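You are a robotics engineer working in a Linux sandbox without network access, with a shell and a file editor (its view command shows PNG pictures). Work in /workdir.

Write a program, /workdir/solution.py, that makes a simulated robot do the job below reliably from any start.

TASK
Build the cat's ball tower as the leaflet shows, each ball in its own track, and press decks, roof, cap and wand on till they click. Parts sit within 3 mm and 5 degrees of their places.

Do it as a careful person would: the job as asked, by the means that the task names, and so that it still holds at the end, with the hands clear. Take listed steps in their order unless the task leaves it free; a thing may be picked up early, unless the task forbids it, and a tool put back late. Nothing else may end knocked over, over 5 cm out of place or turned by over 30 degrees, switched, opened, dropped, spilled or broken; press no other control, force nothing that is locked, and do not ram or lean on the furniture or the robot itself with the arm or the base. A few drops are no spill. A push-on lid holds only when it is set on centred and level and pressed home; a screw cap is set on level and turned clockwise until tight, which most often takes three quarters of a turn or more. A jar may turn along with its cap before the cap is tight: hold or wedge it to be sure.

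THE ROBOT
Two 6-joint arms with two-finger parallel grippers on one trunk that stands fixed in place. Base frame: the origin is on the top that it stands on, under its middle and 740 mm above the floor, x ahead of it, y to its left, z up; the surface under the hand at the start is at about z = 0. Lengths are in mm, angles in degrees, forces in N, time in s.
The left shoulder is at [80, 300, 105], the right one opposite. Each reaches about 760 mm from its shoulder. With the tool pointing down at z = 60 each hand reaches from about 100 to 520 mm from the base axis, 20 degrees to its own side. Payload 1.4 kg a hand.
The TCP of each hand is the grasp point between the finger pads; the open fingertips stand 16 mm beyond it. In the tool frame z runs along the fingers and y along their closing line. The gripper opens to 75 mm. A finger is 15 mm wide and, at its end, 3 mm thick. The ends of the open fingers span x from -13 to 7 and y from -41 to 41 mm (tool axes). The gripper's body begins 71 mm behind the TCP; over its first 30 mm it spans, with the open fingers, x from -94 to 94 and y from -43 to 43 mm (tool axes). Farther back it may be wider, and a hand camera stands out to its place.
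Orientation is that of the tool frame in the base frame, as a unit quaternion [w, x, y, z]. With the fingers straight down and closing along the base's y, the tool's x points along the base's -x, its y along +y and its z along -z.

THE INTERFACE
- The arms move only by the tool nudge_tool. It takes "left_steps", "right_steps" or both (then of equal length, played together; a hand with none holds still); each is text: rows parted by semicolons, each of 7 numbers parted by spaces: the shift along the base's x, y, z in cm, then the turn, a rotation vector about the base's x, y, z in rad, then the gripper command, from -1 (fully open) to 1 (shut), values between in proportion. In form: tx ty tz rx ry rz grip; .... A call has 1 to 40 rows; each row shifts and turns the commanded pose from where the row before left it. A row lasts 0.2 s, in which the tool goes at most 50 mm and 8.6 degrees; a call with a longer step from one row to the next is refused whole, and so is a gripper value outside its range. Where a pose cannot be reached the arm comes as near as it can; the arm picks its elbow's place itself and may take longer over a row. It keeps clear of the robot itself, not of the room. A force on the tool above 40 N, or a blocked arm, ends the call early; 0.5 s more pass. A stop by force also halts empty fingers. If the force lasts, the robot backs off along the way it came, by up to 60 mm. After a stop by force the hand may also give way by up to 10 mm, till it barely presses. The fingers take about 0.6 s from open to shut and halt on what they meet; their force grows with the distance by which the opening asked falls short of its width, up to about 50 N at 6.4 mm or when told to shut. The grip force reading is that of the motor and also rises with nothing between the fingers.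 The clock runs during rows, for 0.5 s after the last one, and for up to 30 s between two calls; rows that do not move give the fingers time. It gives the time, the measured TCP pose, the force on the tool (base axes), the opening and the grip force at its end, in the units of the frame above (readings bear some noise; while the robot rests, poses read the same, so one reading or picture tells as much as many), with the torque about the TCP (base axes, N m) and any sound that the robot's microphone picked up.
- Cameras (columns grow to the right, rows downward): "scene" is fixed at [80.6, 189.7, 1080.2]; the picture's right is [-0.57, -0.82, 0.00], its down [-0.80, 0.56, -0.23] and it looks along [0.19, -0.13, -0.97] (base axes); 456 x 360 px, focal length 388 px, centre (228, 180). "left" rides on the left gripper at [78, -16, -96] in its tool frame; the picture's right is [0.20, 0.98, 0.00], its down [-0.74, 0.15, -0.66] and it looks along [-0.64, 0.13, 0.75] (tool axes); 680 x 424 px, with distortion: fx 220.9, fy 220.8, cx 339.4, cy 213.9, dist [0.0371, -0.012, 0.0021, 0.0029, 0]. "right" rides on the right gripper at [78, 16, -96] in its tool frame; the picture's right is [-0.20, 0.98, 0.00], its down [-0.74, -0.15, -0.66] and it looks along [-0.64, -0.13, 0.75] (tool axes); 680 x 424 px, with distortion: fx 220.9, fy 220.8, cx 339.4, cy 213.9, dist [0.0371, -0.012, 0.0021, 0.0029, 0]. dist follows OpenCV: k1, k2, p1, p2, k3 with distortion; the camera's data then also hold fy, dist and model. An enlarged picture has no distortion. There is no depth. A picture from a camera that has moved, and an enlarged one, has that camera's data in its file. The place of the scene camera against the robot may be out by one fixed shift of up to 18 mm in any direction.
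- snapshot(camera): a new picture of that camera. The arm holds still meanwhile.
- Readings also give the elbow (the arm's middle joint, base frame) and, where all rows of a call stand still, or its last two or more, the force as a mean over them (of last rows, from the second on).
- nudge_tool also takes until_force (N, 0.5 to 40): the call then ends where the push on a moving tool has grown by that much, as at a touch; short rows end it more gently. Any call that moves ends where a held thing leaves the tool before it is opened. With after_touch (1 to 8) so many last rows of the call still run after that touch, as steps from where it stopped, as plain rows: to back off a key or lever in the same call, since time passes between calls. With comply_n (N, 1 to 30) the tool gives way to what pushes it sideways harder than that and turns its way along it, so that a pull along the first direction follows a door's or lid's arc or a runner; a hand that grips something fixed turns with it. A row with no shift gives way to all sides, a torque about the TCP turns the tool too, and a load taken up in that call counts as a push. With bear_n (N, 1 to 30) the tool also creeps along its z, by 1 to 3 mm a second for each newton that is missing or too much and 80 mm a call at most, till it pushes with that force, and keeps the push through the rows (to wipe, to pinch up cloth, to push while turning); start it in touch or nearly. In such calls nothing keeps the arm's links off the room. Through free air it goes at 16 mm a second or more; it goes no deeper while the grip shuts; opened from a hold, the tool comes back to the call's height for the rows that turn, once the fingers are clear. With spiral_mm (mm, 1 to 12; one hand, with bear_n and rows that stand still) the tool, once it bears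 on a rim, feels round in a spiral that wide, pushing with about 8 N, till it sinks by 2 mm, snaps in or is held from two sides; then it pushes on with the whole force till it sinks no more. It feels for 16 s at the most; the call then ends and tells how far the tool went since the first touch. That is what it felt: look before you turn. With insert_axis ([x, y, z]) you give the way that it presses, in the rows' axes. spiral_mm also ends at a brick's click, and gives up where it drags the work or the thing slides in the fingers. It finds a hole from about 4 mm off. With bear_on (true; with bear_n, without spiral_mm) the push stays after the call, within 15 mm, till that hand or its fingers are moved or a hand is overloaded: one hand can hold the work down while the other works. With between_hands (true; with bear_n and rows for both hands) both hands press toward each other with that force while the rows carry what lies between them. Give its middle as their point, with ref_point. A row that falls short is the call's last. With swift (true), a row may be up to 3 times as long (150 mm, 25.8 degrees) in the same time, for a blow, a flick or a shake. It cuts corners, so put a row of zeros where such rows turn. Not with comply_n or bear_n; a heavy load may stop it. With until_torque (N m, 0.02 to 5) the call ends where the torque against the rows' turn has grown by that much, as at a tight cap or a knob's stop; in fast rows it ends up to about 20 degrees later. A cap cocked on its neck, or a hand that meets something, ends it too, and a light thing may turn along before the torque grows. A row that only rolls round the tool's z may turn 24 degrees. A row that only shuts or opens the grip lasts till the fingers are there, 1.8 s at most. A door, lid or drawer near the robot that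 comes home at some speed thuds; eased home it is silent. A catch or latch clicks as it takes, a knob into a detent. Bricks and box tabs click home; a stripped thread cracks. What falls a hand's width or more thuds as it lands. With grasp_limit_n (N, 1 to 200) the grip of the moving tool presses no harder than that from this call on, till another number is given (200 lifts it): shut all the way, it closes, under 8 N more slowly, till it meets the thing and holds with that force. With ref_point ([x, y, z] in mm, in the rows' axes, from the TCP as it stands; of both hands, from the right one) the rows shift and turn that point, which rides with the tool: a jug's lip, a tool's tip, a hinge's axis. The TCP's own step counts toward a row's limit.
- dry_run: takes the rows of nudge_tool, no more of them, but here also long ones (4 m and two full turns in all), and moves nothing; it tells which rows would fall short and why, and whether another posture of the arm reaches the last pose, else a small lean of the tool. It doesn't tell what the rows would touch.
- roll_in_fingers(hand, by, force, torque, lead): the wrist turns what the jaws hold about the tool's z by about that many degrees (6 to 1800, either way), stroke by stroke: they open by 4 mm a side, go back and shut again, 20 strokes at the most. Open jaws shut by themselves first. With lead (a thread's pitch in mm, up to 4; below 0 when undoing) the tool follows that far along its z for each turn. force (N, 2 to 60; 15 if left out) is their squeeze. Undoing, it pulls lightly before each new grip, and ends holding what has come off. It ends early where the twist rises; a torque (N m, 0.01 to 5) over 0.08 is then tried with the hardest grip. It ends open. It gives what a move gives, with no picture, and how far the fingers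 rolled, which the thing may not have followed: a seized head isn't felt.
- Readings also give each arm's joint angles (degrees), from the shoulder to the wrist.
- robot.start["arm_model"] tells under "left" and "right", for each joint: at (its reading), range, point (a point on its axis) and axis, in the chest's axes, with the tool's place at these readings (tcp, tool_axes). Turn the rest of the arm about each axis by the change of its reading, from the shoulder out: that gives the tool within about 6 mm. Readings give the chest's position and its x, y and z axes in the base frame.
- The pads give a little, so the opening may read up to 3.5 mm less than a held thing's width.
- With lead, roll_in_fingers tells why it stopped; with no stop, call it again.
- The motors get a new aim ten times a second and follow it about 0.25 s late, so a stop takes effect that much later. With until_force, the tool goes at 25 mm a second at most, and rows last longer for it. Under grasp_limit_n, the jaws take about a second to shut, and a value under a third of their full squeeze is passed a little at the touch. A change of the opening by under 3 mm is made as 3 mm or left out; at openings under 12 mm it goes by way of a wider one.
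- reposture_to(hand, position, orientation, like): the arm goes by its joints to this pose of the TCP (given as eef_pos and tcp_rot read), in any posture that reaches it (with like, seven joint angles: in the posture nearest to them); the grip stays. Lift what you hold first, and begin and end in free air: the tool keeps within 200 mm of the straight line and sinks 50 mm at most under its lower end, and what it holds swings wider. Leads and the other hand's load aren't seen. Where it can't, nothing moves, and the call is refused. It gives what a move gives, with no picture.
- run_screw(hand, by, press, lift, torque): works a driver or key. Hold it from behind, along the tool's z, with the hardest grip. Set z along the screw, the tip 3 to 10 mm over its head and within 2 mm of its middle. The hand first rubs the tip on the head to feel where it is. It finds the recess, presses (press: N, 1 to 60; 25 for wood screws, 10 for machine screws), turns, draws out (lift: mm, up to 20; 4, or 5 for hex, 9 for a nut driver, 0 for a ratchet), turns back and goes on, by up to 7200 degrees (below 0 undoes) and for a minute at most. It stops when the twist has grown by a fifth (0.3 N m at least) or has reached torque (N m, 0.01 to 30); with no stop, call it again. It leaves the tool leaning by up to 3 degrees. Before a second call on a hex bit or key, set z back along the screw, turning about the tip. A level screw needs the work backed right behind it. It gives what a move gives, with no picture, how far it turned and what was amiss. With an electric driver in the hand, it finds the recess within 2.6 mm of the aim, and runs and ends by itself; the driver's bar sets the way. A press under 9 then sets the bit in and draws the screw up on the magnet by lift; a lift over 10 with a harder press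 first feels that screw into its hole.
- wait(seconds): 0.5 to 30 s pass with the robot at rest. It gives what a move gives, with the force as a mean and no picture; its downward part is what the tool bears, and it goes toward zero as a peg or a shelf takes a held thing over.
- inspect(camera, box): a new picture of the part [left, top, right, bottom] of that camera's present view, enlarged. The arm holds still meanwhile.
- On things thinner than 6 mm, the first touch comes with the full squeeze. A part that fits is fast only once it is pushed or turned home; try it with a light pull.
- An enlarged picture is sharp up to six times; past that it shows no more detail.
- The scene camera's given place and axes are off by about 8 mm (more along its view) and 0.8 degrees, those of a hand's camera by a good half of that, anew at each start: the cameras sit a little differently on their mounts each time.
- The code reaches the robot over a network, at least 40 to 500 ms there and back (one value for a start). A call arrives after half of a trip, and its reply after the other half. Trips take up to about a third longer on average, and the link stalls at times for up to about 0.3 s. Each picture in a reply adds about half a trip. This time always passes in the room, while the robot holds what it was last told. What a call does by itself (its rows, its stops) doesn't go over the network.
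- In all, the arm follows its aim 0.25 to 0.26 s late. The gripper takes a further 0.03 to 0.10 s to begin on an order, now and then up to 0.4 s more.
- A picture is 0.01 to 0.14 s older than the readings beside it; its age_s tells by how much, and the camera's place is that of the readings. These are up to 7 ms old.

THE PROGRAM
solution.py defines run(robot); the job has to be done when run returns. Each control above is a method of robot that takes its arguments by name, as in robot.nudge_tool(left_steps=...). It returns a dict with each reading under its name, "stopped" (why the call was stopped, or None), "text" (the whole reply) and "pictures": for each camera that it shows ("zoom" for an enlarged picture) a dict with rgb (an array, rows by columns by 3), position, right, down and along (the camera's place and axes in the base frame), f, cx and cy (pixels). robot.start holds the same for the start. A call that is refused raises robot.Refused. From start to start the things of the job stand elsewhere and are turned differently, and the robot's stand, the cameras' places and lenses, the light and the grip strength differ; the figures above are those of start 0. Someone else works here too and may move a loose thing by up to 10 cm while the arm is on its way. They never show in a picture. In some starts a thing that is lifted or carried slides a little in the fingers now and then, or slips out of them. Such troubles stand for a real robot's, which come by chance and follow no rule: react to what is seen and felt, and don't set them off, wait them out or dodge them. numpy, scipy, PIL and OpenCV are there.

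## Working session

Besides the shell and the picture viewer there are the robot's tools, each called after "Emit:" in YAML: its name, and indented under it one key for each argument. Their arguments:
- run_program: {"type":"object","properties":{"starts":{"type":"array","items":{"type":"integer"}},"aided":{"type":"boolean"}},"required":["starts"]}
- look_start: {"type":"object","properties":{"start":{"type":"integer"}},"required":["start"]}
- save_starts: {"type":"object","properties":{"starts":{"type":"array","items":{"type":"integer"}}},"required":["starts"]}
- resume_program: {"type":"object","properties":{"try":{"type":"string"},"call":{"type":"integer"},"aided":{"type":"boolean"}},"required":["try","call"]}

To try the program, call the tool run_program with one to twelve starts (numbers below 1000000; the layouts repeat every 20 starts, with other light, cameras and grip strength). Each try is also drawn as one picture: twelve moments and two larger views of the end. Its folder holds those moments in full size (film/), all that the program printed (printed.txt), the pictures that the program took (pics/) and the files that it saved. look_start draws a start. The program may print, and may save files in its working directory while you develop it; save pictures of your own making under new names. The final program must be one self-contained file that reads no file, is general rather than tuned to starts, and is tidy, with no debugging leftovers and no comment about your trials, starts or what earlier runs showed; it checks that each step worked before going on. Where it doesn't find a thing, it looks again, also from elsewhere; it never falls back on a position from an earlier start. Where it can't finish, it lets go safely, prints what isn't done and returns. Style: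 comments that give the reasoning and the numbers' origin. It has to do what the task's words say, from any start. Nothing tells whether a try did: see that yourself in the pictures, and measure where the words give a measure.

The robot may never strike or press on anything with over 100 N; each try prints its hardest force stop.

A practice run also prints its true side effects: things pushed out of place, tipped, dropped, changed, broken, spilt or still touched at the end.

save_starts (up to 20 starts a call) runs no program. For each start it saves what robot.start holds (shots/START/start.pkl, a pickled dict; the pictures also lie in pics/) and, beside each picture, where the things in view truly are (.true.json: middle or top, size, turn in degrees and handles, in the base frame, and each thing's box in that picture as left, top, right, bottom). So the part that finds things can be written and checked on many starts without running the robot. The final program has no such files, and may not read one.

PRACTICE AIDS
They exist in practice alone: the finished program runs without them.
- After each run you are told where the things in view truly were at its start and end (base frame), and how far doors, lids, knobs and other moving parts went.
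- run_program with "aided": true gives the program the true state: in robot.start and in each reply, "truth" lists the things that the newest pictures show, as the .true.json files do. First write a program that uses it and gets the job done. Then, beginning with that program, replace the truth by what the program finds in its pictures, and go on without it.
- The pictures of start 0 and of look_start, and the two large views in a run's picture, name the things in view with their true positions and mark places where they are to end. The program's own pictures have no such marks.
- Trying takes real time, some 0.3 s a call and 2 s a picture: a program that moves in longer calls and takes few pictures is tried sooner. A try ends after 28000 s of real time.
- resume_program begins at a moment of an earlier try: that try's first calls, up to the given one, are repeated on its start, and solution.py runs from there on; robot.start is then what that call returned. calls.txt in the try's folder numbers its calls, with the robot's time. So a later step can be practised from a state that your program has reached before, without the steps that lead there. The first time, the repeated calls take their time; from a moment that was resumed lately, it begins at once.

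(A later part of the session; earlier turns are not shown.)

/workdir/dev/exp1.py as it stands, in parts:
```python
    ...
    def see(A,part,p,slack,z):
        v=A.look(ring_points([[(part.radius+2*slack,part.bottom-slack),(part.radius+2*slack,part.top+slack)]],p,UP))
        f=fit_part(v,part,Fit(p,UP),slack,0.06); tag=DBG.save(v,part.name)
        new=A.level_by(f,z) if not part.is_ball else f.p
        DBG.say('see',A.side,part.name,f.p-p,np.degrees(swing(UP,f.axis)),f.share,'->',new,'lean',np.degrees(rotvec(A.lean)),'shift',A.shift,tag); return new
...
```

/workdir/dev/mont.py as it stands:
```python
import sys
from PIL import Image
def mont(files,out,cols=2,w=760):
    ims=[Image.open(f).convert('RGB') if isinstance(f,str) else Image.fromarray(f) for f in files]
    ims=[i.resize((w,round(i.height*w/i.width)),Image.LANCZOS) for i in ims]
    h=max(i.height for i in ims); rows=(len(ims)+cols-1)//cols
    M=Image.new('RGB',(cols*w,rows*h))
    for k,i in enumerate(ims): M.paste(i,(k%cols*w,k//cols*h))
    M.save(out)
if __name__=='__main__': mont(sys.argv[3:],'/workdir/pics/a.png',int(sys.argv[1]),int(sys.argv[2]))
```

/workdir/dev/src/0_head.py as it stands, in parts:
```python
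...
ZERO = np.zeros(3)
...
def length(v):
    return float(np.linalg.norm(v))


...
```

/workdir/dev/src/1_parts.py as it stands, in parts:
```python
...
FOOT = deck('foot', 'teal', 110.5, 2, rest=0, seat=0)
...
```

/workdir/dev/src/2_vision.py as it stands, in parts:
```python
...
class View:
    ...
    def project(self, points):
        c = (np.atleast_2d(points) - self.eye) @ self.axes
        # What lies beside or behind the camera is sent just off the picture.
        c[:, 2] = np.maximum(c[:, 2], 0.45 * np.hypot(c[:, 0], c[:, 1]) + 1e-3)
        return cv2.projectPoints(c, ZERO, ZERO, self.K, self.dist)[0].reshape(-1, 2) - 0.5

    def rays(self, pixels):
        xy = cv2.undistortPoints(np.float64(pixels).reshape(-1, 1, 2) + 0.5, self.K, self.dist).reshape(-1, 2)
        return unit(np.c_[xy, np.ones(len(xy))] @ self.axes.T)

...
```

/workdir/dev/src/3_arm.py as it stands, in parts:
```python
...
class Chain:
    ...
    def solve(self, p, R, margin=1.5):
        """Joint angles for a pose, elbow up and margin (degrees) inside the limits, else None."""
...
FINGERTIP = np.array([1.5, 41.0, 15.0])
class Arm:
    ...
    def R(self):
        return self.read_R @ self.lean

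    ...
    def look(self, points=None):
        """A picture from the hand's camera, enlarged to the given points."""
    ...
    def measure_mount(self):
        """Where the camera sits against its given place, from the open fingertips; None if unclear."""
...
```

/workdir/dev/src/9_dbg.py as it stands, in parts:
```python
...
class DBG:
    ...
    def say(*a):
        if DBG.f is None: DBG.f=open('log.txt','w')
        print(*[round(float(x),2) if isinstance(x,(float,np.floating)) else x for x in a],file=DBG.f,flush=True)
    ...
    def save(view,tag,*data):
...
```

```bash
cd /workdir && cat dev/src/3_arm.py dev/src/9_dbg.py dev/exp1.py dev/build.py
```

```text
# ---------------------------------------------------------------- the arms

class Chain:
    """One arm's kinematics, from the model that the robot gives. Joint angles are in rad."""
    JOINTS = [0, 1, 3, 4, 5, 6]                           # the third of the seven readings is no joint

    def __init__(self, model, chest):
        self.home = np.radians(model['at'])[self.JOINTS]
        self.limits = np.radians(model['range'])[self.JOINTS]
        self.points = np.array(model['point'])[self.JOINTS] + chest
        self.axes = unit(np.array(model['axis'])[self.JOINTS])
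        self.tcp = np.array(model['tcp']) + chest
        self.tool = turn(rotvec(np.array(model['tool_axes']).T))

    def pose(self, q):
        """TCP, tool axes and Jacobian."""
        R, t, axes, points = np.eye(3), ZERO, [], []
        for point, axis, step in zip(self.points, self.axes, turn(self.axes * (q - self.home)[:, None])):
            axes.append(R @ axis)
            points.append(R @ point + t)
            R, t = R @ step, t + R @ (point - step @ point)
        p = R @ self.tcp + t
        return p, R @ self.tool, np.vstack([np.cross(axes, p - np.array(points)).T, np.transpose(axes)])

    def solve(self, p, R, margin=1.5):
        """Joint angles for a pose, elbow up and margin (degrees) inside the limits, else None."""
        q = self.home.copy()
        q[0] += self.axes[0, 2] * np.arctan2(*(p - self.points[0])[1::-1])
        scale = np.array([1, 1, 1, 200, 200, 200])        # 1 rad counts as 200 mm, the hand's length
        for _ in range(40):
            here, axes, J = self.pose(q)
            miss = scale * np.r_[p - here, rotvec(R @ axes.T)]
            if length(miss) < 0.02:
                room = np.degrees(np.minimum(q - self.limits[:, 0], self.limits[:, 1] - q))
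                # The arm is stretched out at an elbow reading of 14 degrees; near that it is too soft.
                return q if room.min() > margin and q[2] > np.radians(24 + 2 * margin) else None
            J = scale[:, None] * J
            step = np.linalg.solve(J.T @ J + 30 * np.eye(6), J.T @ miss)
            q = q + step * min(1, 0.4 / length(step))
        return None


# Half the dead band that friction gives each joint.
STICTION = np.radians([0.5, 0.6, 0.6, 0.9, 0.8, 0.4])
# A fingertip's corner as the hand's camera sees it with the gripper open (tool frame).
FINGERTIP = np.array([1.5, 41.0, 15.0])


class Arm:
    """One arm with its camera.

    The robot takes steps from its last aim, which friction and load part from the pose read.
    The pose read differs again from the true one. That error stems mostly from the joints
    beyond the shoulder, so it is kept in the tool frame (lean, shift) and renewed whenever a level
    thing of known height is seen. p and R are the pose with this error taken out.
    """

    def __init__(self, robot, side):
        self.robot, self.side = robot, side
        self.chain = Chain(robot.start['arm_model'][side], np.array(robot.start['chest position']))
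        self.base = at_height(self.chain.points[0], 0)
        self.lean, self.shift, self.mount = np.eye(3), ZERO, ZERO
        self.grip, self.sounds = -1.0, ''
        self.take(robot.start)
        self.resync()
        picture = robot.start['pictures'][side]
        self.gains = white_balance(picture)
        self.lens = View(picture)
        self.camera_at = (self.lens.eye - self.read_p) @ self.read_R
        self.camera_axes = self.read_R.T @ self.lens.axes

    # -- readings

    def take(self, reading):
        self.reading = reading
        w, x, y, z = reading[self.side + '_tcp_rot']
        self.read_R = Rotation.from_quat([x, y, z, w]).as_matrix()
        self.read_p = np.array(reading[self.side + '_eef_pos'], float)
        self.q = np.radians(reading[self.side + '_joint angles'])[Chain.JOINTS]
        self.width = reading[self.side + '_grip_width']
        self.force = np.array(reading[self.side + '_contact_force'], float)

    def resync(self):
        self.aim_p, self.aim_R = self.read_p, self.read_R

    @property
    def p(self):
        return self.read_p + self.read_R @ self.shift

    @property
    def R(self):
        return self.read_R @ self.lean

    def as_read(self, p, R):
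        R = R @ self.lean.T
        return p - R @ self.shift, R

    def reaches(self, p, R, margin=3.0):
        return self.chain.solve(*self.as_read(p, R), margin) is not None

    def bearing(self, p):
        return np.degrees(np.arctan2(*(p - self.base)[1::-1]))

    # -- moving

    def run(self, poses, **options):
        """Sends a row for each (p, R) in the frame of the readings, 40 to a call."""
        for start in range(0, len(poses), 40):
            rows = []
            for p, R in poses[start:start + 40]:
                rows.append(' '.join(f'{v:.5f}' for v in (*(p - self.aim_p) / 10, *rotvec(R @ self.aim_R.T), self.grip)))
                self.aim_p, self.aim_R = p, R
            self.take(self.robot.nudge_tool(**{self.side + '_steps': ';'.join(rows)}, **options))
            DBG.call(self, rows, options)  #DBG
            self.sounds += ' '.join(line for line in self.reading['text'].splitlines() if 'click' in line)
            if self.reading['stopped'] or 'out of reach' in self.reading['text']:
                self.resync()
                return False
        return True

    def line(self, start, end, step):
        """Poses from start to end, easing in and out; step is the longest row."""
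        (p0, R0), (p1, R1) = start, end
        w = rotvec(R1 @ R0.T)
        count = int(np.ceil(1.5 * max(length(p1 - p0) / step, length(w) / 0.12, 0.01)))
        t = np.arange(1, count + 1) / count
        return [(p0 + s * (p1 - p0), turn(s * w) @ R0) for s in t * t * (3 - 2 * t)]

    def shake(self, poses, sizes):
        """The poses with a to and fro of every joint laid over them, in units of its dead band."""
        J = self.chain.pose(self.q)[2]
        d = J @ (STICTION * [1, 1, -1, 1, 1, 1])
        return [(p + k * d[:3], turn(k * d[3:]) @ R) for (p, R), k in zip(poses, sizes * (-1) ** np.arange(len(sizes)))]

    def move(self, waypoints, step=35.0):
        poses, last = [], (self.aim_p, self.aim_R)
        for p, R in waypoints:
            poses += self.line(last, self.as_read(p, R), step)
            last = poses[-1]
        return self.run(poses)

    def settle(self, p, R, within=0.7, tries=4):
        """Brings the hand to a pose near by. A dying shake leaves each joint in the middle of its
        dead band; what then remains is sag, which the next aim makes up for."""
        goal_p, goal_R = self.as_read(p, R)
        aim = goal_p, goal_R
        for _ in range(tries):
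            sizes = np.r_[2.2 * 0.8 ** np.arange(6), 0]
            if not self.run(self.line((self.aim_p, self.aim_R), aim, 15) + self.shake([aim] * len(sizes), sizes)):
                return False
            miss, twist = goal_p - self.read_p, rotvec(goal_R @ self.read_R.T)
            self.resync()
            if length(miss * [1, 1, 0.5]) < within and length(twist) < 0.012:
                return True
            aim = goal_p, goal_R
        return False

    def set_fingers(self, width, **options):
        self.grip = float(np.clip(1 - width / 37.5, -1, 1))
        self.run([(self.aim_p, self.aim_R)] * 2, **options)

    # -- looking

    def place_camera(self, view):
        view.eye = self.p + self.R @ (self.camera_at + self.mount)
        view.axes = self.R @ self.camera_axes
        return view

    def look(self, points=None):
        """A picture from the hand's camera, enlarged to the given points."""
        if points is None:
            picture = self.robot.snapshot(camera=self.side)['pictures'][self.side]
        else:
            lens = self.place_camera(self.lens)
            size = np.array([lens.w, lens.h])
            pixels = np.clip(lens.project(points), 0, size)
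            half = np.clip(((pixels.max(0) - pixels.min(0)) / size).max(), 1 / 5, 0.95) * size / 2
            middle = np.clip((pixels.max(0) + pixels.min(0)) / 2, half, size - half)
            box = [float(v) for v in np.r_[middle - half, middle + half]]
            picture = self.robot.inspect(camera=self.side, box=box)['pictures']['zoom']
        return self.place_camera(View(picture, self.gains))

    def level_by(self, fit, z):
        """Renews lean and shift from a thing that stands upright at height z; gives its place."""
        righting = turn(swing(fit.axis, UP))
        place = self.p + righting @ (fit.p - self.p)
        self.lean = self.read_R.T @ righting @ self.R
        self.shift = self.shift + (z - place[2]) * UP @ self.read_R
        return at_height(place, z)

    def measure_mount(self):
        """Where the camera sits against its given place, from the open fingertips; None if unclear."""
        tips = np.array([FINGERTIP, FINGERTIP * [1, -1, 1]])
        view = self.look(np.vstack([self.p + (tips + [x, y, 0]) @ self.R.T for x in (-25, 20) for y in (-16, 16)]))
        dark = view.mask('black')
        normal, right = np.zeros((3, 3)), ZERO
        lines = []
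        for tip in tips:
            u, v = view.project(self.p + self.R @ tip)[0]
            mm = view.f / ((self.p + self.R @ tip - view.eye) @ view.axes[:, 2])
            left, top = int(max(u - 14 * mm, 0)), int(max(v - 12 * mm, 0))
            count, labels = cv2.connectedComponents(dark[top:int(v + 18 * mm), left:int(u + 14 * mm)])
            if count < 2 or not labels[-1].any():
                return None
            # The finger comes in from the bottom of the picture; its last 2.5 mm are the tip.
            rows, cols = np.nonzero(labels == np.bincount(labels[-1], minlength=count)[1:].argmax() + 1)
            end = rows <= rows.min() + 2.5 * mm
            ray = view.rays([left + cols[end].mean(), top + rows[end].mean()])[0] @ self.R
            across = np.eye(3) - np.outer(ray, ray)
            normal, right = normal + across, right + across @ tip
            lines.append((across, tip))
        eye = np.linalg.solve(normal, right)
        miss = max(length(across @ (eye - tip)) for across, tip in lines)
        DBG.say('mount', self.side, eye - self.camera_at, miss, DBG.save(view, 'mount'))  #DBG
        return eye - self.camera_at if miss < 1.0 and length(eye - self.camera_at) < 15 else None
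import pickle, os
np.set_printoptions(precision=1, suppress=True, linewidth=200)
class DBG:
    log=[]; n=0; f=None; on=True
    @staticmethod
    def say(*a):
        if DBG.f is None: DBG.f=open('log.txt','w')
        print(*[round(float(x),2) if isinstance(x,(float,np.floating)) else x for x in a],file=DBG.f,flush=True)
    @staticmethod
    def edges(view,px,good): view.marks=getattr(view,'marks',[])+[(px,good)]
    @staticmethod
    def save(view,tag,*data):
        if not DBG.on: return
        os.makedirs('v',exist_ok=True); DBG.n+=1
        im=np.ascontiguousarray(view.picture['rgb'][...,::-1]).copy()
        for px,good in getattr(view,'marks',[])[1::2]:
            for q,g in zip(px,good): cv2.circle(im,tuple(int(v) for v in np.round(q)),1,(0,255,255) if g else (0,0,255),-1) if not g else im.__setitem__((int(round(q[1])),int(round(q[0]))),(0,255,255))
        cv2.putText(im,f'{DBG.n} {tag}',(5,15),0,.5,(255,255,255),3); cv2.putText(im,f'{DBG.n} {tag}',(5,15),0,.5,(0,0,0),1)
        cv2.imwrite(f'v/{DBG.n:03d}.jpg',im,[1,92])
        pic={k:v for k,v in view.picture.items() if k!='rgb'}; pic['png']=cv2.imencode('.jpg',view.picture['rgb'],[1,98,cv2.IMWRITE_JPEG_SAMPLING_FACTOR,cv2.IMWRITE_JPEG_SAMPLING_FACTOR_444])[1]
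        pickle.dump((tag,pic,view.gains,view.eye,view.axes,data),open(f'v/{DBG.n:03d}.pkl','wb'))
        return f'[v{DBG.n}]'
    @staticmethod
    def call(arm,rows,kw):
        r=arm.reading; h=arm.side
        extra=[l for l in r['text'].split('\n') if not any(l.startswith(k) for k in ('clock','left_','right_','chest','left joints allow','right joints allow'))]
        DBG.log.append(dict(side=h,t=r['clock'],aim_p=arm.aim_p.copy(),aim_R=arm.aim_R.copy(),p=arm.read_p,R=arm.read_R,q=arm.q,F=r[h+'_contact_force'],M=r[h+'_wrist_torque'],n=len(rows)))
        DBG.say('     .',r['clock'],h[0],len(rows),arm.p,'e',arm.read_p-arm.aim_p,np.degrees(rotvec(arm.read_R@arm.aim_R.T)),'F',np.array(r[h+'_contact_force']),'w',arm.width,r['stopped'] or '',*extra)
        if extra or r['stopped']: DBG.say('  !!',r['clock'],h,r['stopped'] or '',*extra)
    @staticmethod
    def end(): pickle.dump(DBG.log,open('calls.pkl','wb'))
def run(robot):
  try:
    L,R=Arm(robot,'left'),Arm(robot,'right')
    T={}
    for t in robot.start['truth']: T.setdefault(t['name'],np.array(t['centre']))
    foot=at_height(T['ball tower foot'],0)
    for A in (L,R):
        A.mount=A.measure_mount()
        A.move([(at_height(A.p,135),A.R),(A.base+heading(0)*300+200*UP,stance(0,30))])
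        A.measure_mount()
    def see(A,part,p,slack,z):
        v=A.look(ring_points([[(part.radius+2*slack,part.bottom-slack),(part.radius+2*slack,part.top+slack)]],p,UP))
        f=fit_part(v,part,Fit(p,UP),slack,0.06); tag=DBG.save(v,part.name)
        new=A.level_by(f,z) if not part.is_ball else f.p
        DBG.say('see',A.side,part.name,f.p-p,np.degrees(swing(UP,f.axis)),f.share,'->',new,'lean',np.degrees(rotvec(A.lean)),'shift',A.shift,tag); return new
    def watch(A,z):
        az=A.bearing(foot); A.move([(foot-170*heading(az)+(z+90)*UP,stance(az,45))]); A.foot=see(A,FOOT,foot,12,0)
    watch(L,80); watch(R,80)
    G=np.array([0,0,8.])
    p=at_height(T['wide deck'],4); tilt=30; S=stance(L.bearing(p),tilt)
    L.move([(p+(31+80)*UP-S@G,S)]); p=see(L,WIDE,p,12,4)
    L.settle(p+(31+40)*UP-S@G,S); p=see(L,WIDE,p,4,4)
    L.settle(p+31*UP-S@G,S); p=see(L,WIDE,p,3,4)
    L.settle(p+31*UP-S@G,S)
    L.set_fingers(0)
    def inhand():
        g=Fit(L.p+L.R@L.hold[0],L.R@L.hold[1]); v=L.look(ring_points(WIDE.hull,g.p,g.axis)); f=fit_part(v,WIDE,g,3,.06)
        DBG.say('inhand',(f.p-L.p)@L.R,np.degrees(swing(g.axis,f.axis))@L.R,f.share,DBG.save(v,'inhand')); L.hold=((f.p-L.p)@L.R,f.axis@L.R)
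    L.hold=((p-L.p)@L.R,UP@L.R); inhand()
    L.move([(L.p+85*UP,L.R)],20); inhand()
    S=stance(L.bearing(foot),tilt)
    def pose_for(place,R0):
        Q=turn(swing(R0@L.hold[1],UP))@R0; return place-Q@L.hold[0],Q
    L.move([pose_for(L.foot+85*UP,S)],30); L.settle(*pose_for(L.foot+72*UP,S)); inhand()
    def rel():
        v=R.look(ring_points([[(120,0),(100,140)]],R.foot,UP))
        g=Fit(R.foot+L.p+L.R@L.hold[0]-L.foot,L.R@L.hold[1])
        h=fit_part(v,WIDE,g,8,.06); t=fit_edges(v,FOOT.solid,Fit(R.foot,UP),others=[(WIDE.solid,h)]); t=fit_edges(v,FOOT.solid,t,others=[(WIDE.solid,h)])
        Q=frame(t.axis); d=(h.p-t.p)@Q; ax=h.axis@Q
        DBG.say('rel',d,np.degrees(swing(UP,ax)),h.share,t.share,'foot',t.p-R.foot,np.degrees(swing(UP,t.axis)),'surprise',h.p-g.p,DBG.save(v,'rel'))
        L.foot=L.p+L.R@L.hold[0]-d; L.hold=(L.hold[0],ax@L.R)
        return d
    for k in range(3):
        rel(); L.settle(*pose_for(L.foot+67*UP,L.R))
    rel()
    DBG.save(R.look(L.p+np.array([[0,0,-40],[0,0,180]])+heading(L.bearing(foot))*np.array([[30],[-180]])),'hand side')
    for k in range(7):
        L.run(L.line((L.aim_p,L.aim_R),(L.aim_p-4*UP,L.aim_R),3)); rel()
    for k in range(8):
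        L.run(L.line((L.aim_p,L.aim_R),(L.aim_p-5*UP,L.aim_R),3))
        if k%2: rel()
        if L.sounds: break
    rel(); L.run(L.line((L.aim_p,L.aim_R),(L.read_p,L.read_R),8)); L.set_fingers(75); rel()
    L.move([(L.p+50*UP,L.R)]); rel()
    DBG.save(R.look(L.p+np.array([[0,0,-40],[0,0,180]])+heading(L.bearing(foot))*np.array([[30],[-180]])),'hand side',L.p-L.foot+R.foot,L.R)
    for d in ([0,0,0],):
        p0=R.base+[175,0,40]; S0=stance(0,35)
        rows=' '.join(f'{v:.4f}' for v in (*(p0-R.aim_p)/10,*rotvec(S0@R.aim_R.T),-1))
        print(robot.dry_run(right_steps=rows))
  finally: DBG.end()
import sys,glob,re
mode=sys.argv[1] if len(sys.argv)>1 else 'dev'
files=sorted(glob.glob('/workdir/dev/src/[0-8]*.py'))
text='\n\n'.join(open(f).read().rstrip('\n')+'\n' for f in files)
if mode=='final': text=''.join(l for l in text.splitlines(True) if not l.rstrip().endswith('#DBG'))
else:
    text+='\n\n'+open('/workdir/dev/src/9_dbg.py').read()
    if mode!='dev': text+='\n\n'+open(mode).read()
open('/workdir/solution.py','w').write(text); compile(text,'solution.py','exec')
```

```bash
cd /workdir && ls runs/006_start1 runs/006_start1/v && cat runs/006_start1/log.txt && python3 dev/mont.py 3 1800 runs/006_start1/v/00*.jpg
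```

```text
runs/006_start1:
calls.pkl
calls.txt
film
film.png
log.txt
pics
printed.txt
solution.py
v

runs/006_start1/v:
001.jpg
001.pkl
002.jpg
002.pkl
003.jpg
003.pkl
mount left [-1.7  2.5 -2.8] 0.25 [v1]
     . 2.4 l 8 [358.2 296.3 199.8] e [-1.9 -3.7 -0.2] [-0.5  1.2 -0.4] F [ 2.1 -0.8  2.3] w 75.1 
mount left [-0.6  2.  -5. ] 0.12 [v2]
mount right [-1.6  1.1  0.5] 4.11 [v3]
     . 4.8 r 8 [ 358.5 -297.2  199. ] e [-1.6  2.8 -1. ] [ 0.8  1.  -0. ] F [ 3.5 -0.3  2.3] w 75.1 
```

View /workdir/pics/a.png

```text
read_image /workdir/pics/a.png failed: ret.returncode=1, ret.stderr=b'convert: the picture is 5400x1120 pixels; each side may be at most 4096\n'
```

```bash
cd /workdir && python3 dev/mont.py 3 640 runs/006_start1/v/00*.jpg
```

```text
(no output)
```

View /workdir/pics/a.png

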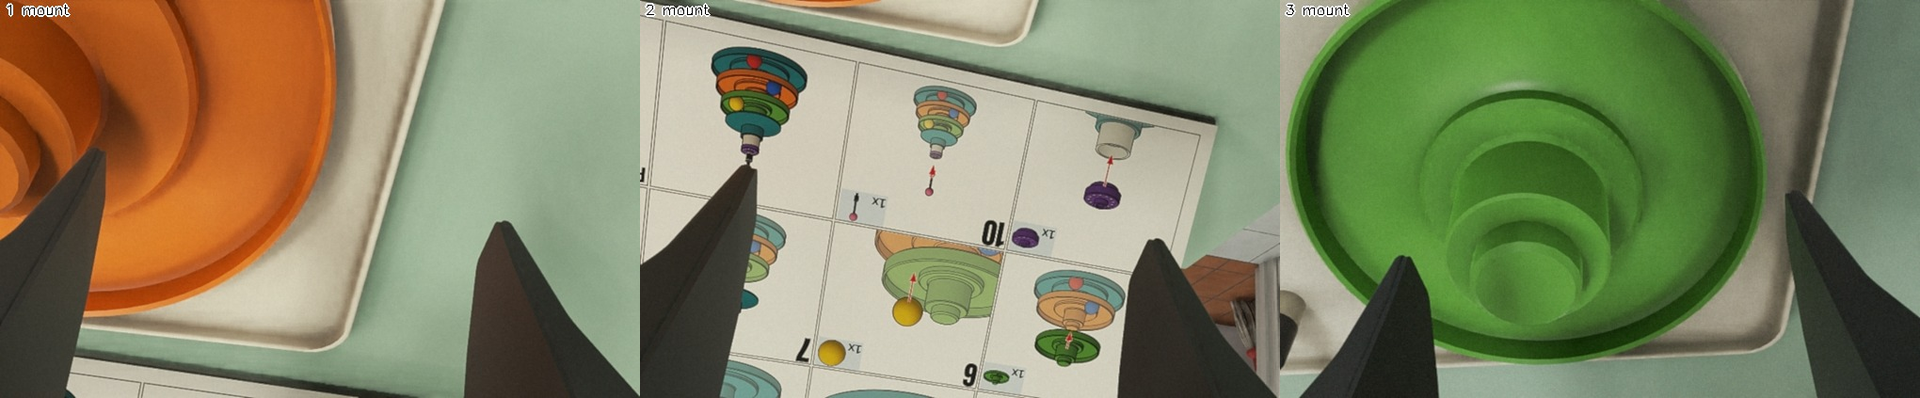

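```bash
cd /workdir && python3 - <<'EOF'
s=open('dev/src/3_arm.py').read()
i=s.index('    def measure_mount(self):')
s=s[:i]+'''    def measure_mount(self):
        """Adds a picture of the open fingertips, which tell where the camera really sits.

        The fingers are dark in every picture and any background is light in some, so the lightest
        value of each pixel is kept. True once two results in a row agree.
        """
        self.mount, last = ZERO, self.mount
        tips = np.array([FINGERTIP, FINGERTIP * [1, -1, 1]])
        view = self.look(np.vstack([self.p + (tips + [x, y, 0]) @ self.R.T for x in (-25, 20) for y in (-16, 16)]))
        self.backdrop = np.maximum(self.backdrop, view.hsv[..., 2])
        DBG.save(view, 'mount')  #DBG
        lines = []
        for tip in tips:
            u, v = view.project(self.p + self.R @ tip)[0]
            mm = view.f / ((self.p + self.R @ tip - view.eye) @ view.axes[:, 2])
            left, top = int(max(u - 14 * mm, 0)), int(max(v - 12 * mm, 0))
            patch = self.backdrop[top:int(v + 18 * mm), left:int(u + 14 * mm)]
            dark = patch < np.mean(np.percentile(patch, [3, 35]))
            count, labels = cv2.connectedComponents(dark.astype(np.uint8))
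            if not labels[-1].any():
                return False
            # The finger comes in from the bottom of the picture; its last 2.5 mm are the tip.
            rows, cols = np.nonzero(labels == np.bincount(labels[-1], minlength=count)[1:].argmax() + 1)
            end = rows <= rows.min() + 2.5 * mm
            ray = view.rays([left + cols[end].mean(), top + rows[end].mean()])[0] @ self.R
            lines.append((np.eye(3) - np.outer(ray, ray), tip))
        eye = np.linalg.solve(sum(across for across, _ in lines), sum(across @ tip for across, tip in lines))
        miss = max(length(across @ (eye - tip)) for across, tip in lines)
        DBG.say('mount', self.side, eye - self.camera_at, miss)  #DBG
        if miss < 1.0 and length(eye - self.camera_at) < 15:
            self.mount = eye - self.camera_at
        return self.mount.any() and length(self.mount - last) < 0.7
'''
s=s.replace("self.grip, self.sounds = -1.0, ''","self.grip, self.sounds, self.backdrop = -1.0, '', 0.0")
open('dev/src/3_arm.py','w').write(s)
e=open('dev/exp1.py').read()
e=e.replace("        A.mount=A.measure_mount()\n","        A.measure_mount()\n")
e=e.replace("A.foot=see(A,FOOT,foot,12,0)","A.measure_mount(); A.foot=see(A,FOOT,foot,12,0)")
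open('dev/exp1.py','w').write(e)
EOF
python3 dev/build.py dev/exp1.py
```

```text
(no output)
```

Emit:
run_program:
  starts: [1]
  aided: true

```text
start 1: the program ran to its end; ended at 100 s after 84 calls; force stops 0; side effects: none; picture: runs/007_start1/film.png
truly, at the start (base frame, mm): ball tower foot middle [372.0, -54.0, 30.0], turned -92.0 degrees; track ball middle [274.0, 274.0, 22.0], turned -87.0 degrees; track ball middle [278.0, 204.0, 22.0], turned -87.0 degrees; track ball middle [283.0, 134.0, 22.0], turned -87.0 degrees; catnip pot middle [266.0, -239.0, 28.0], turned -95.0 degrees; wide deck middle [431.0, 213.0, 33.0], turned -87.0 degrees; narrow deck middle [447.0, -321.0, 33.0], turned -95.0 degrees; tower roof middle [296.0, -370.0, 24.0], turned -95.0 degrees; vented cap middle [338.0, -246.0, 16.0], turned -95.0 degrees; teaser wand middle [491.0, -433.0, 59.0], turned -95.0 degrees; parts tray middle [380.0, -335.0, 9.0], turned -95.0 degrees; parts tray middle [386.0, 210.0, 7.0], turned -87.0 degrees; leaflet middle [664.0, 256.0, 133.0], turned -90.0 degrees; orange t-shirt middle [673.0, -141.0, 32.0], its own corners (two of the hem, then the upper outer ends) [[594.0, -145.0, 1.0], [666.0, -137.0, 1.0], [722.0, -239.0, 1.0], [618.0, -64.0, 1.0]], the middle of its top edge [757.0, -164.0, 5.0], 21% lying open
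truly, at the end (base frame, mm): ball tower foot middle [372.0, -54.0, 30.0], turned -92.0 degrees; track ball middle [274.0, 274.0, 22.0], turned -87.0 degrees; track ball middle [278.0, 204.0, 22.0], turned -87.0 degrees; track ball middle [283.0, 134.0, 22.0], turned -87.0 degrees; catnip pot middle [266.0, -239.0, 28.0], turned -95.0 degrees; wide deck middle [372.0, -54.0, 78.0], turned -123.0 degrees; narrow deck middle [447.0, -321.0, 33.0], turned -95.0 degrees; tower roof middle [296.0, -370.0, 24.0], turned -95.0 degrees; vented cap middle [338.0, -246.0, 16.0], turned -95.0 degrees; teaser wand middle [491.0, -433.0, 59.0], turned -95.0 degrees; parts tray middle [380.0, -335.0, 9.0], turned -95.0 degrees; parts tray middle [386.0, 210.0, 7.0], turned -87.0 degrees; orange t-shirt middle [673.0, -141.0, 32.0], its own corners (two of the hem, then the upper outer ends) [[594.0, -145.0, 1.0], [666.0, -137.0, 1.0], [722.0, -239.0, 1.0], [618.0, -64.0, 1.0]], the middle of its top edge [757.0, -164.0, 5.0], 21% lying open; leaflet middle [664.0, 256.0, 133.0], turned -90.0 degrees
rom here; it does with the tool turned by [-17.0, 21.0, -12.0] degrees about the base axes)", 'right hand would fall short': "row 1 (row 1: the arm would meet the robot's body; short by 120.0 mm and 25.0 degrees; no clear posture reaches the last pose from here; it does with the tool turned by [-17.0, 21.0, -12.0] degrees about the base axes)", 'truth': [{'name': 'ball tower foot', 'centre': [372.0, -54.0, 30.0], 'size': [221.0, 221.0, 60.0], 'yaw': -92.0, 'tilt': 0, 'foot_top_z': [0.0, 60.0]}, {'name': 'track ball', 'centre': [274.0, 274.0, 22.0], 'size': [35.0, 35.0, 35.0], 'yaw': -87.0, 'tilt': 0, 'foot_top_z': [4.0, 39.0]}, {'name': 'track ball', 'centre': [278.0, 204.0, 22.0], 'size':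 [35.0, 35.0, 35.0], 'yaw': -87.0, 'tilt': 0, 'foot_top_z': [4.0, 39.0]}, {'name': 'track ball', 'centre': [283.0, 134.0, 22.0], 'size': [35.0, 35.0, 35.0], 'yaw': -87.0, 'tilt': 0, 'foot_top_z': [4.0, 39.0]}, {'name': 'catnip pot', 'centre': [266.0, -239.0, 28.0], 'size': [41.0, 41.0, 48.0], 'yaw': -95.0, 'tilt': 0, 'foot_top_z': [4.0, 52.0]}, {'name': 'wide deck', 'centre': [372.0, -54.0, 78.0], 'size': [191.0, 191.0, 58.0], 'yaw': -123.0, 'tilt': 0, 'foot_top_z': [49.0, 107.0]}, {'name': 'narrow deck', 'centre': [447.0, -321.0, 33.0], 'size': [161.0, 161.0, 58.0], 'yaw': -95.0, 'tilt': 0, 'foot_top_z': [4.0, 62.0]}, {'name': 'tower roof', 'centre': [296.0, -370.0, 24.0], 'size': [130.0, 130.0, 40.0], 'yaw': -95.0, 'tilt': 0, 'foot_top_z': [4.0, 44.0]}, {'name': 'vented cap', 'centre': [338.0, -246.0, 16.0], 'size': [42.0, 42.0, 23.0], 'yaw': -95.0, 'tilt': 0, 'foot_top_z': [4.0, 27.0]}, {'name': 'teaser wand', 'centre': [491.0, -433.0, 59.0], 'size': [28.0, 28.0, 108.0], 'yaw': -95.0, 'tilt': 0, 'foot_top_z': [5.0, 113.0]}, {'name': 'parts tray', 'centre': [380.0, -335.0, 9.0], 'size': [240.0, 310.0, 17.0], 'yaw': -95.0, 'tilt': 0, 'foot_top_z': [0.0, 17.0]}, {'name': 'parts tray', 'centre': [386.0, 210.0, 7.0], 'size': [240.0, 310.0, 13.0], 'yaw': -87.0, 'tilt': 0, 'foot_top_z': [0.0, 13.0]}, {'name': 'orange t-shirt', 'centre': [673.0, -141.0, 32.0], 'corners': [[572.0, -90.0, 4.0], [720.0, -258.0, 8.0], [772.0, -175.0, 2.0], [602.0, -41.0, 4.0]], 'top_z': 111.0, 'own_corners': [[594.0, -145.0, 1.0], [666.0, -137.0, 1.0], [722.0, -239.0, 1.0], [618.0, -64.0, 1.0]], 'lies_open': 0.21, 'neck': [757.0, -164.0, 5.0]}, {'name': 'leaflet', 'centre': [664.0, 256.0, 133.0], 'size': [420.0, 193.0, 265.0], 'yaw': -90.0, 'tilt': 0, 'foot_top_z': [0.0, 265.0]}], 'pictures': {}}
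```

```bash
cd /workdir && cat runs/007_start1/log.txt | cut -c1-260; ls runs/007_start1/v | wc -l
```

```text
mount left [-2.   2.3 -2.8] 0.15
     . 2.4 l 8 [357.  296.2 199.5] e [-3.1 -3.8 -0.5] [-0.5  1.1 -0.5] F [ 2.  -0.7  2.2] w 75.1 
mount left [-3.9  0.6 -7.4] 4.28
mount right [-16.5   3.5  14.2] 3.14
     . 4.8 r 8 [ 358.7 -297.1  198.2] e [-1.4  2.9 -1.8] [ 0.7  1.  -0. ] F [3.1 0.1 3. ] w 75.1 
mount right [ 6.1  3.7 -3.5] 0.24
     . 7.9 l 12 [258.8  75.3 174.8] e [-0.8  1.7  4.8] [-0.4  0.4  0.1] F [1.1 1.6 1.5] w 75.1 
mount left [-3.1  1.8 -4.6] 2.05
see left foot [ -8.6   5.7 -17.7] [ 1.8  2.4 -0. ] 0.9 -> [371.2 -54.2   0. ] lean [-0.4 -2.9  0.4] shift [-6.6 -0.1 -6.6] [v6]
     . 10.7 r 9 [ 235.4 -158.3  170.9] e [-3.1  1.   0.9] [-0.2  0.8  0.7] F [ 1.7 -0.5  2.3] w 75.1 
mount right [ 6.1  3.7 -3.4] 0.17
see right foot [ -6.8 -10.5 -13.5] [ 1.2  4.4 -0. ] 0.87 -> [379.2 -68.5   0. ] lean [ 2.7 -2.7 -2.6] shift [-3.4  0.  -3.5] [v8]
     . 13.6 l 10 [423.8 209.4 124. ] e [-3.2 -4.5  2. ] [-0.2 -0.7 -1.3] F [-4.5  0.3 -1.4] w 75.1 
see left wide deck [ 4.7 -0.7  2. ] [-0.1 -0.1  0. ] 0.82 -> [435.5 212.6   4. ] lean [-0.5 -2.8  0.5] shift [-5.7 -0.1 -4.8] [v9]
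     . 16.6 l 11 [431.6 212.4  86.1] e [ 0.  -1.1  4.1] [-0.  -0.2 -0.3] F [ 2.  -1.6  1.1] w 75.1 
     . 18.8 l 8 [430.7 213.1  79.2] e [-1.  -0.3 -2.7] [ 0.2  0.2 -0. ] F [ 0.6 -0.9  0.6] w 75.1 
     . 21.0 l 8 [430.9 214.7  79.4] e [-0.8  1.2 -2.5] [0.1 0.3 0.2] F [ 1.8 -1.6  0.2] w 75.1 
     . 23.2 l 8 [430.2 214.2  79.2] e [-1.5  0.7 -2.7] [-0.   0.5  0.1] F [ 1.  -0.6 -0.3] w 75.1 
see left wide deck [-0.5 -0.9  0.5] [-0.2 -0.1  0. ] 0.82 -> [434.9 211.9   4. ] lean [-0.6 -2.6  0.6] shift [-5.4 -0.1 -4.4] [v10]
     . 26.2 l 11 [433.6 213.   46.9] e [2.6 0.1 5. ] [-0.  -0.8  0.1] F [ 3.2 -0.7  1.2] w 75.1 
     . 28.4 l 8 [431.9 211.6  44.2] e [ 0.9 -1.3  2.3] [-0.1 -0.3 -0.1] F [-0.5 -1.2  0.7] w 75.1 
     . 30.5 l 8 [431.3 213.   41.4] e [ 0.2  0.1 -0.5] [-0.  0.  0.] F [ 0.4 -0.9  1.6] w 75.1 
see left wide deck [-0.1  0.4 -0.3] [ 0.1  0.1 -0. ] 0.83 -> [434.9 212.2   4. ] lean [-0.5 -2.8  0.5] shift [-5.6 -0.1 -4.6] [v11]
     . 32.9 l 8 [431.3 213.1  41.5] e [ 0.3 -0.1 -0.4] [-0.1 -0.1  0.1] F [ 0.6 -0.3  0.7] w 75.1 
     . 34.1 l 2 [431.2 213.   41.5] e [-0.1 -0.1  0. ] [0. 0. 0.] F [-0.9 -0.2  0.4] w 50.8 
inhand [15.6 -2.9 34.3] [ 0.  -0.1 -0. ] 0.8 [v12]
     . 36.3 l 7 [428.2 214.3 107.4] e [ -3.2   1.4 -19. ] [0.6 2.4 0.1] F [-0.2  0.4 -3.2] w 50.8 
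inhand [15.6 -2.9 34.2] [-0. -0.  0.] 0.78 [v13]
     . 39.9 l 14 [368.  -44.9 119.1] e [-3.1  4.6 -3.3] [0.1 0.7 0.7] F [-4.7  6.  -4.5] w 50.8 
     . 42.3 l 9 [368.  -46.7 105.9] e [-3.1  2.9 -3.4] [0.7 1.1 0.3] F [-1.4  0.6 -0.5] w 50.8 
     . 44.5 l 8 [369.8 -49.4 107. ] e [-1.2  0.2 -2.4] [ 0.3  0.2 -0.2] F [ 1.4 -2.1  0.7] w 50.8 
     . 46.7 l 8 [371.2 -49.4 107.3] e [ 0.2  0.1 -2.1] [ 0.1  0.1 -0.1] F [ 0.5 -1.2 -0.9] w 50.8 
     . 48.9 l 8 [371.  -49.6 107.5] e [-0.  -0.1 -1.9] [ 0.1 -0.   0. ] F [-0.1 -1.3 -1.2] w 50.8 
inhand [15.6 -2.9 34.2] [-0.  0.  0.] 0.77 [v14]
rel [ 0.2 -2.3 67. ] [ 2.3 -1.1  0. ] 0.8 0.73 foot [-3.5 -0.9  3.9] [-1.2  0.6  0. ] surprise [-2.6 -1.8  0.9] [v15]
     . 51.6 l 8 [371.1 -46.6 101.1] e [-0.5 -0.6 -6.1] [ 0.9  0.6 -0. ] F [ 3.4 -3.  -0.8] w 50.8 
     . 53.7 l 8 [370.9 -46.1 106.4] e [-0.6 -0.2 -0.8] [-0.  -0.  -0.1] F [ 4.2 -3.9  0.7] w 50.8 
     . 55.9 l 8 [371.1 -45.9 106.5] e [-0.4 -0.  -0.7] [ 0.1 -0.  -0. ] F [ 1.1 -2.5 -0.4] w 50.8 
rel [-1.4 -0.3 66.2] [ 0.1  0.2 -0. ] 0.83 0.72 foot [-2.9 -0.8  4.1] [-1.2  0.5  0. ] surprise [-3.4  0.2  4. ] [v16]
     . 58.4 l 8 [372.8 -44.3 106.9] e [ 0.4  1.1 -0.4] [-0.2  0.2  0.2] F [ 1.5 -1.4 -2.2] w 50.8 
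     . 60.6 l 8 [373.  -44.6 108.5] e [0.6 0.9 1.2] [ 0.1 -0.   0.1] F [ 3.  -2.2 -0.7] w 50.8 
     . 62.8 l 8 [372.9 -45.9 108.9] e [ 0.5 -0.4  1.6] [-0.  -0.1 -0.1] F [ 1.1  0.2 -2.4] w 50.8 
     . 65.0 l 8 [372.5 -46.6 108.4] e [ 0.2 -1.2  1. ] [-0.3 -0.3 -0. ] F [ 3.5 -2.3 -2.2] w 50.8 
rel [-2.4 -1.1 69. ] [-1.5  0.4  0. ] 0.83 0.84 foot [1.3 0.7 3.6] [ 0.1 -0.1  0. ] surprise [-1.6  0.8  4.6] [v17]
     . 67.4 l 8 [373.9 -45.7 111.8] e [-0.7  0.7  5.2] [-0.7 -0.4  0.1] F [-2.6  0.8 -1.5] w 50.8 
     . 69.6 l 8 [375.4 -47.  109.4] e [ 0.7 -0.5  2.9] [-0.1 -0.3  0.2] F [ 0.2  0.  -1.5] w 50.8 
     . 71.8 l 8 [374.4 -47.6 109.5] e [-0.3 -1.1  3. ] [-0.3 -0.1 -0.2] F [ 0.1 -0.3 -0.7] w 50.8 
     . 74.0 l 8 [374.9 -46.6 107. ] e [ 0.2 -0.1  0.5] [-0.1 -0.2 -0. ] F [ 1.6 -1.4  1.2] w 50.8 
rel [-0.2 -0.9 67.9] [-0.2 -0.3  0. ] 0.81 0.89 foot [1.2 0.6 3.8] [ 0.1 -0.   0. ] surprise [ 0.7 -0.3  4.1] [v18]
     . 75.4 l 2 [373.3 -46.1 103.8] e [-1.6  0.5  0.8] [ 0.3  0.2 -0.1] F [ 1.4 -1.4  0.5] w 50.8 
rel [ 0.7 -0.9 65.9] [ 1.7 -0.2  0. ] 0.83 0.68 foot [-0.4 -0.1  2.6] [-1.6 -0.1  0. ] surprise [2.2 1.2 3.9] [v20]
     . 76.7 l 2 [373.3 -45.6  99.8] e [-1.6  1.   0.8] [ 0.3  0.2 -0.1] F [ 0.9 -1.5  0.9] w 50.8 
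rel [ 0.1  1.4 63.9] [ 1.2 -1.1  0. ] 0.81 0.59 foot [-1.1 -1.3  0.6] [-1.   0.9  0. ] surprise [-0.7  1.6  2.6] [v21]
     . 77.9 l 2 [374.7 -46.8  97.6] e [-0.2 -0.2  2.6] [ 0.1 -0.1 -0. ] F [1.4 0.1 2.2] w 50.8 
rel [ 1.4  0.4 62.4] [ 0.7 -2.1  0. ] 0.82 0.61 foot [-1.9 -1.   0.2] [-0.8  1.6  0. ] surprise [-0.5  0.1  0.7] [v22]
     . 79.2 l 2 [374.8 -46.3  94. ] e [-0.1  0.3  3. ] [ 0.1 -0.   0. ] F [ 1.4 -0.5  0.7] w 50.8 
rel [ 1.3  0.8 59. ] [ 0.9 -1.9  0. ] 0.79 0.62 foot [-1.2 -1.   0.2] [-0.8  1.3  0. ] surprise [-0.1 -0.2  0.4] [v23]
     . 80.4 l 2 [374.8 -46.4  92. ] e [0.  0.2 5. ] [ 0.  -0.2 -0. ] F [ 1.5 -0.8  1.6] w 50.8 
rel [ 0.9  0.3 57. ] [ 1.1 -2.   0. ] 0.81 0.61 foot [-0.6 -0.9 -0.6] [-1.2  1.3  0. ] surprise [ 0.1 -0.2 -0.7] [v24]
     . 81.7 l 2 [374.5 -46.7  89.1] e [-0.3 -0.1  6.1] [-0.  -0.3  0. ] F [ 1.5 -1.4  4.2] w 50.8 
rel [ 1.5  0.5 54.4] [ 0.9 -2.2  0. ] 0.8 0.59 foot [-1.3 -0.9 -0.1] [-0.9  1.4  0. ] surprise [1.  0.5 0.1] [v25]
     . 83.0 l 2 [375.  -46.7  88.6] e [ 0.2 -0.1  9.6] [-0.1 -0.3 -0. ] F [ 1.8 -1.7  6.7] w 50.8 
rel [ 1.3  0.3 54. ] [ 1.2 -1.6  0. ] 0.82 0.63 foot [-0.5 -0.8 -0.2] [-0.9  1.1  0. ] surprise [-0.3 -0.  -0.2] [v26]
     . 84.4 l 3 [375.1 -46.9  87.8] e [ 0.3 -0.4 13.7] [-0.5 -0.4  0.1] F [ 1.5 -1.   7.6] w 50.8 
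     . 85.6 l 3 [375.1 -47.2  87.5] e [ 0.3 -0.7 18.4] [-0.8 -0.7 -0. ] F [ 0.9  0.4 10.9] w 50.8 
rel [ 1.7  0.5 53.8] [ 1.2 -1.7  0. ] 0.81 0.6 foot [-1.2 -1.1 -0.3] [-1.   1.4  0. ] surprise [0.3 1.  0.5] [v27]
     . 87.0 l 3 [375.2 -47.1  87.3] e [ 0.4 -0.7 23.2] [-1.2 -0.9  0.1] F [ 0.3  0.7 11.1] w 50.8 
     . 88.2 l 3 [374.8 -47.4  87. ] e [ 0.1 -1.  27.9] [-1.5 -1.3  0. ] F [ 0.2  2.8 13.2] w 50.8 
rel [ 1.3 -0.  54.2] [ 1.1 -1.6  0. ] 0.79 0.6 foot [-0.6 -0.4 -0.8] [-0.8  1.4  0. ] surprise [ 0.2  0.5 -0.1] [v28]
     . 89.7 l 3 [374.7 -47.4  86.7] e [ 0.  -1.  32.6] [-1.7 -1.5 -0. ] F [-1.5  1.8 13.5] w 50.8 
     . 90.8 l 3 [374.9 -47.3  86.4] e [ 0.2 -1.  37.3] [-2.  -1.7  0.2] F [-1.1  4.1 15.4] w 50.8 
rel [ 1.6  0.2 53.9] [ 1.2 -1.7  0. ] 0.8 0.61 foot [-0.9 -0.7 -0.5] [-0.9  1.4  0. ] surprise [ 0.5  0.7 -0.4] [v29]
     . 92.3 l 3 [374.9 -47.1  86.3] e [ 0.2 -0.8 42.1] [-2.3 -1.8  0.1] F [-2.6  4.5 17. ] w 50.8 
     . 93.5 l 3 [374.9 -47.2  86. ] e [ 0.3 -0.9 46.8] [-2.5 -2.   0.1] F [-4.8  4.9 18.5] w 50.8 
rel [ 2.   0.7 53.4] [ 1.3 -1.5  0. ] 0.81 0.63 foot [-1.2 -1.3 -0. ] [-1.   1.3  0. ] surprise [ 0.2  0.3 -0.3] [v30]
rel [ 1.5  0.1 53.8] [ 1.1 -1.5  0. ] 0.8 0.64 foot [-0.7 -0.5 -0.5] [-0.8  1.3  0. ] surprise [ 0.  -0.4 -0.1] [v31]
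     . 96.4 l 9 [374.9 -46.7  87.5] e [0.  0.5 1.5] [-0.2 -0.   0.1] F [-3.2  3.   1.4] w 50.8 
     . 97.8 l 2 [376.  -48.1  88.6] e [ 1.1 -1.   2.6] [-0.6 -0.4  0. ] F [-0.4  1.4 -0.5] w 74.8 
rel [ 1.7  1.2 53.6] [ 1.3 -1.4  0. ] 0.79 0.58 foot [-1.1 -1.3  0.1] [-1.1  1.2  0. ] surprise [-1.   2.1 -2.9] [v32]
     . 99.2 l 3 [379.5 -52.1 130.5] e [ 3.6 -4.  -8.1] [-0.4 -0.4 -0. ] F [-1.   0.4 -2.3] w 74.8 
rel [-0.5 -0.  65.1] [ 3.8 -6.9  0. ] 0.45 0.6 foot [-1.  -1.3  0.2] [-1.   1.2  0. ] surprise [ -5.6   2.9 -30.4] [v33]
68
```

View /workdir/runs/007_start1/film.png

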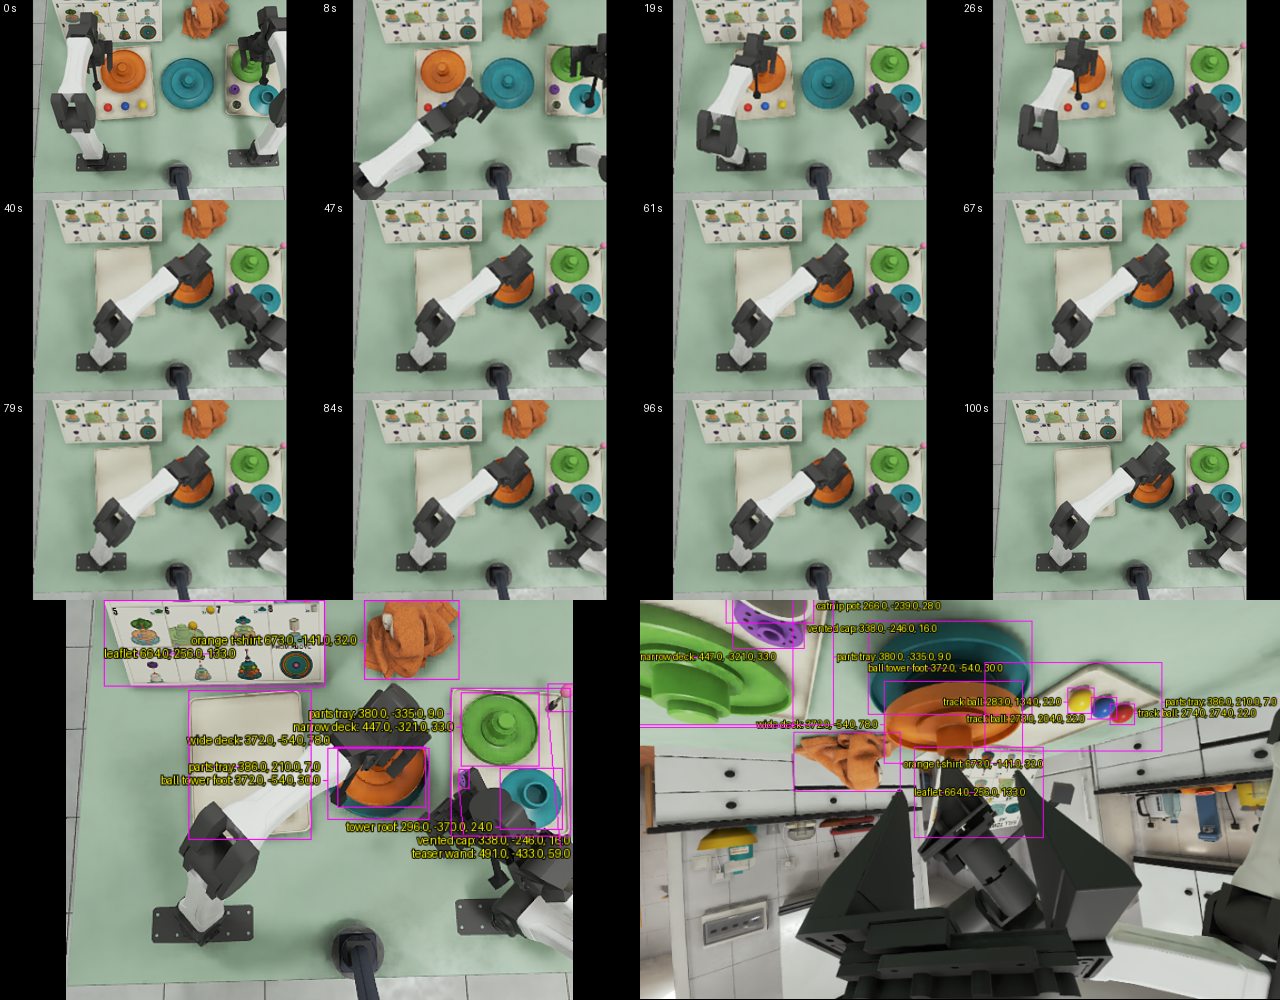

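```bash
cd /workdir && python3 dev/mont.py 3 680 runs/007_start1/v/0{08,18,19,25,31,34}.jpg
```

```text
(no output)
```

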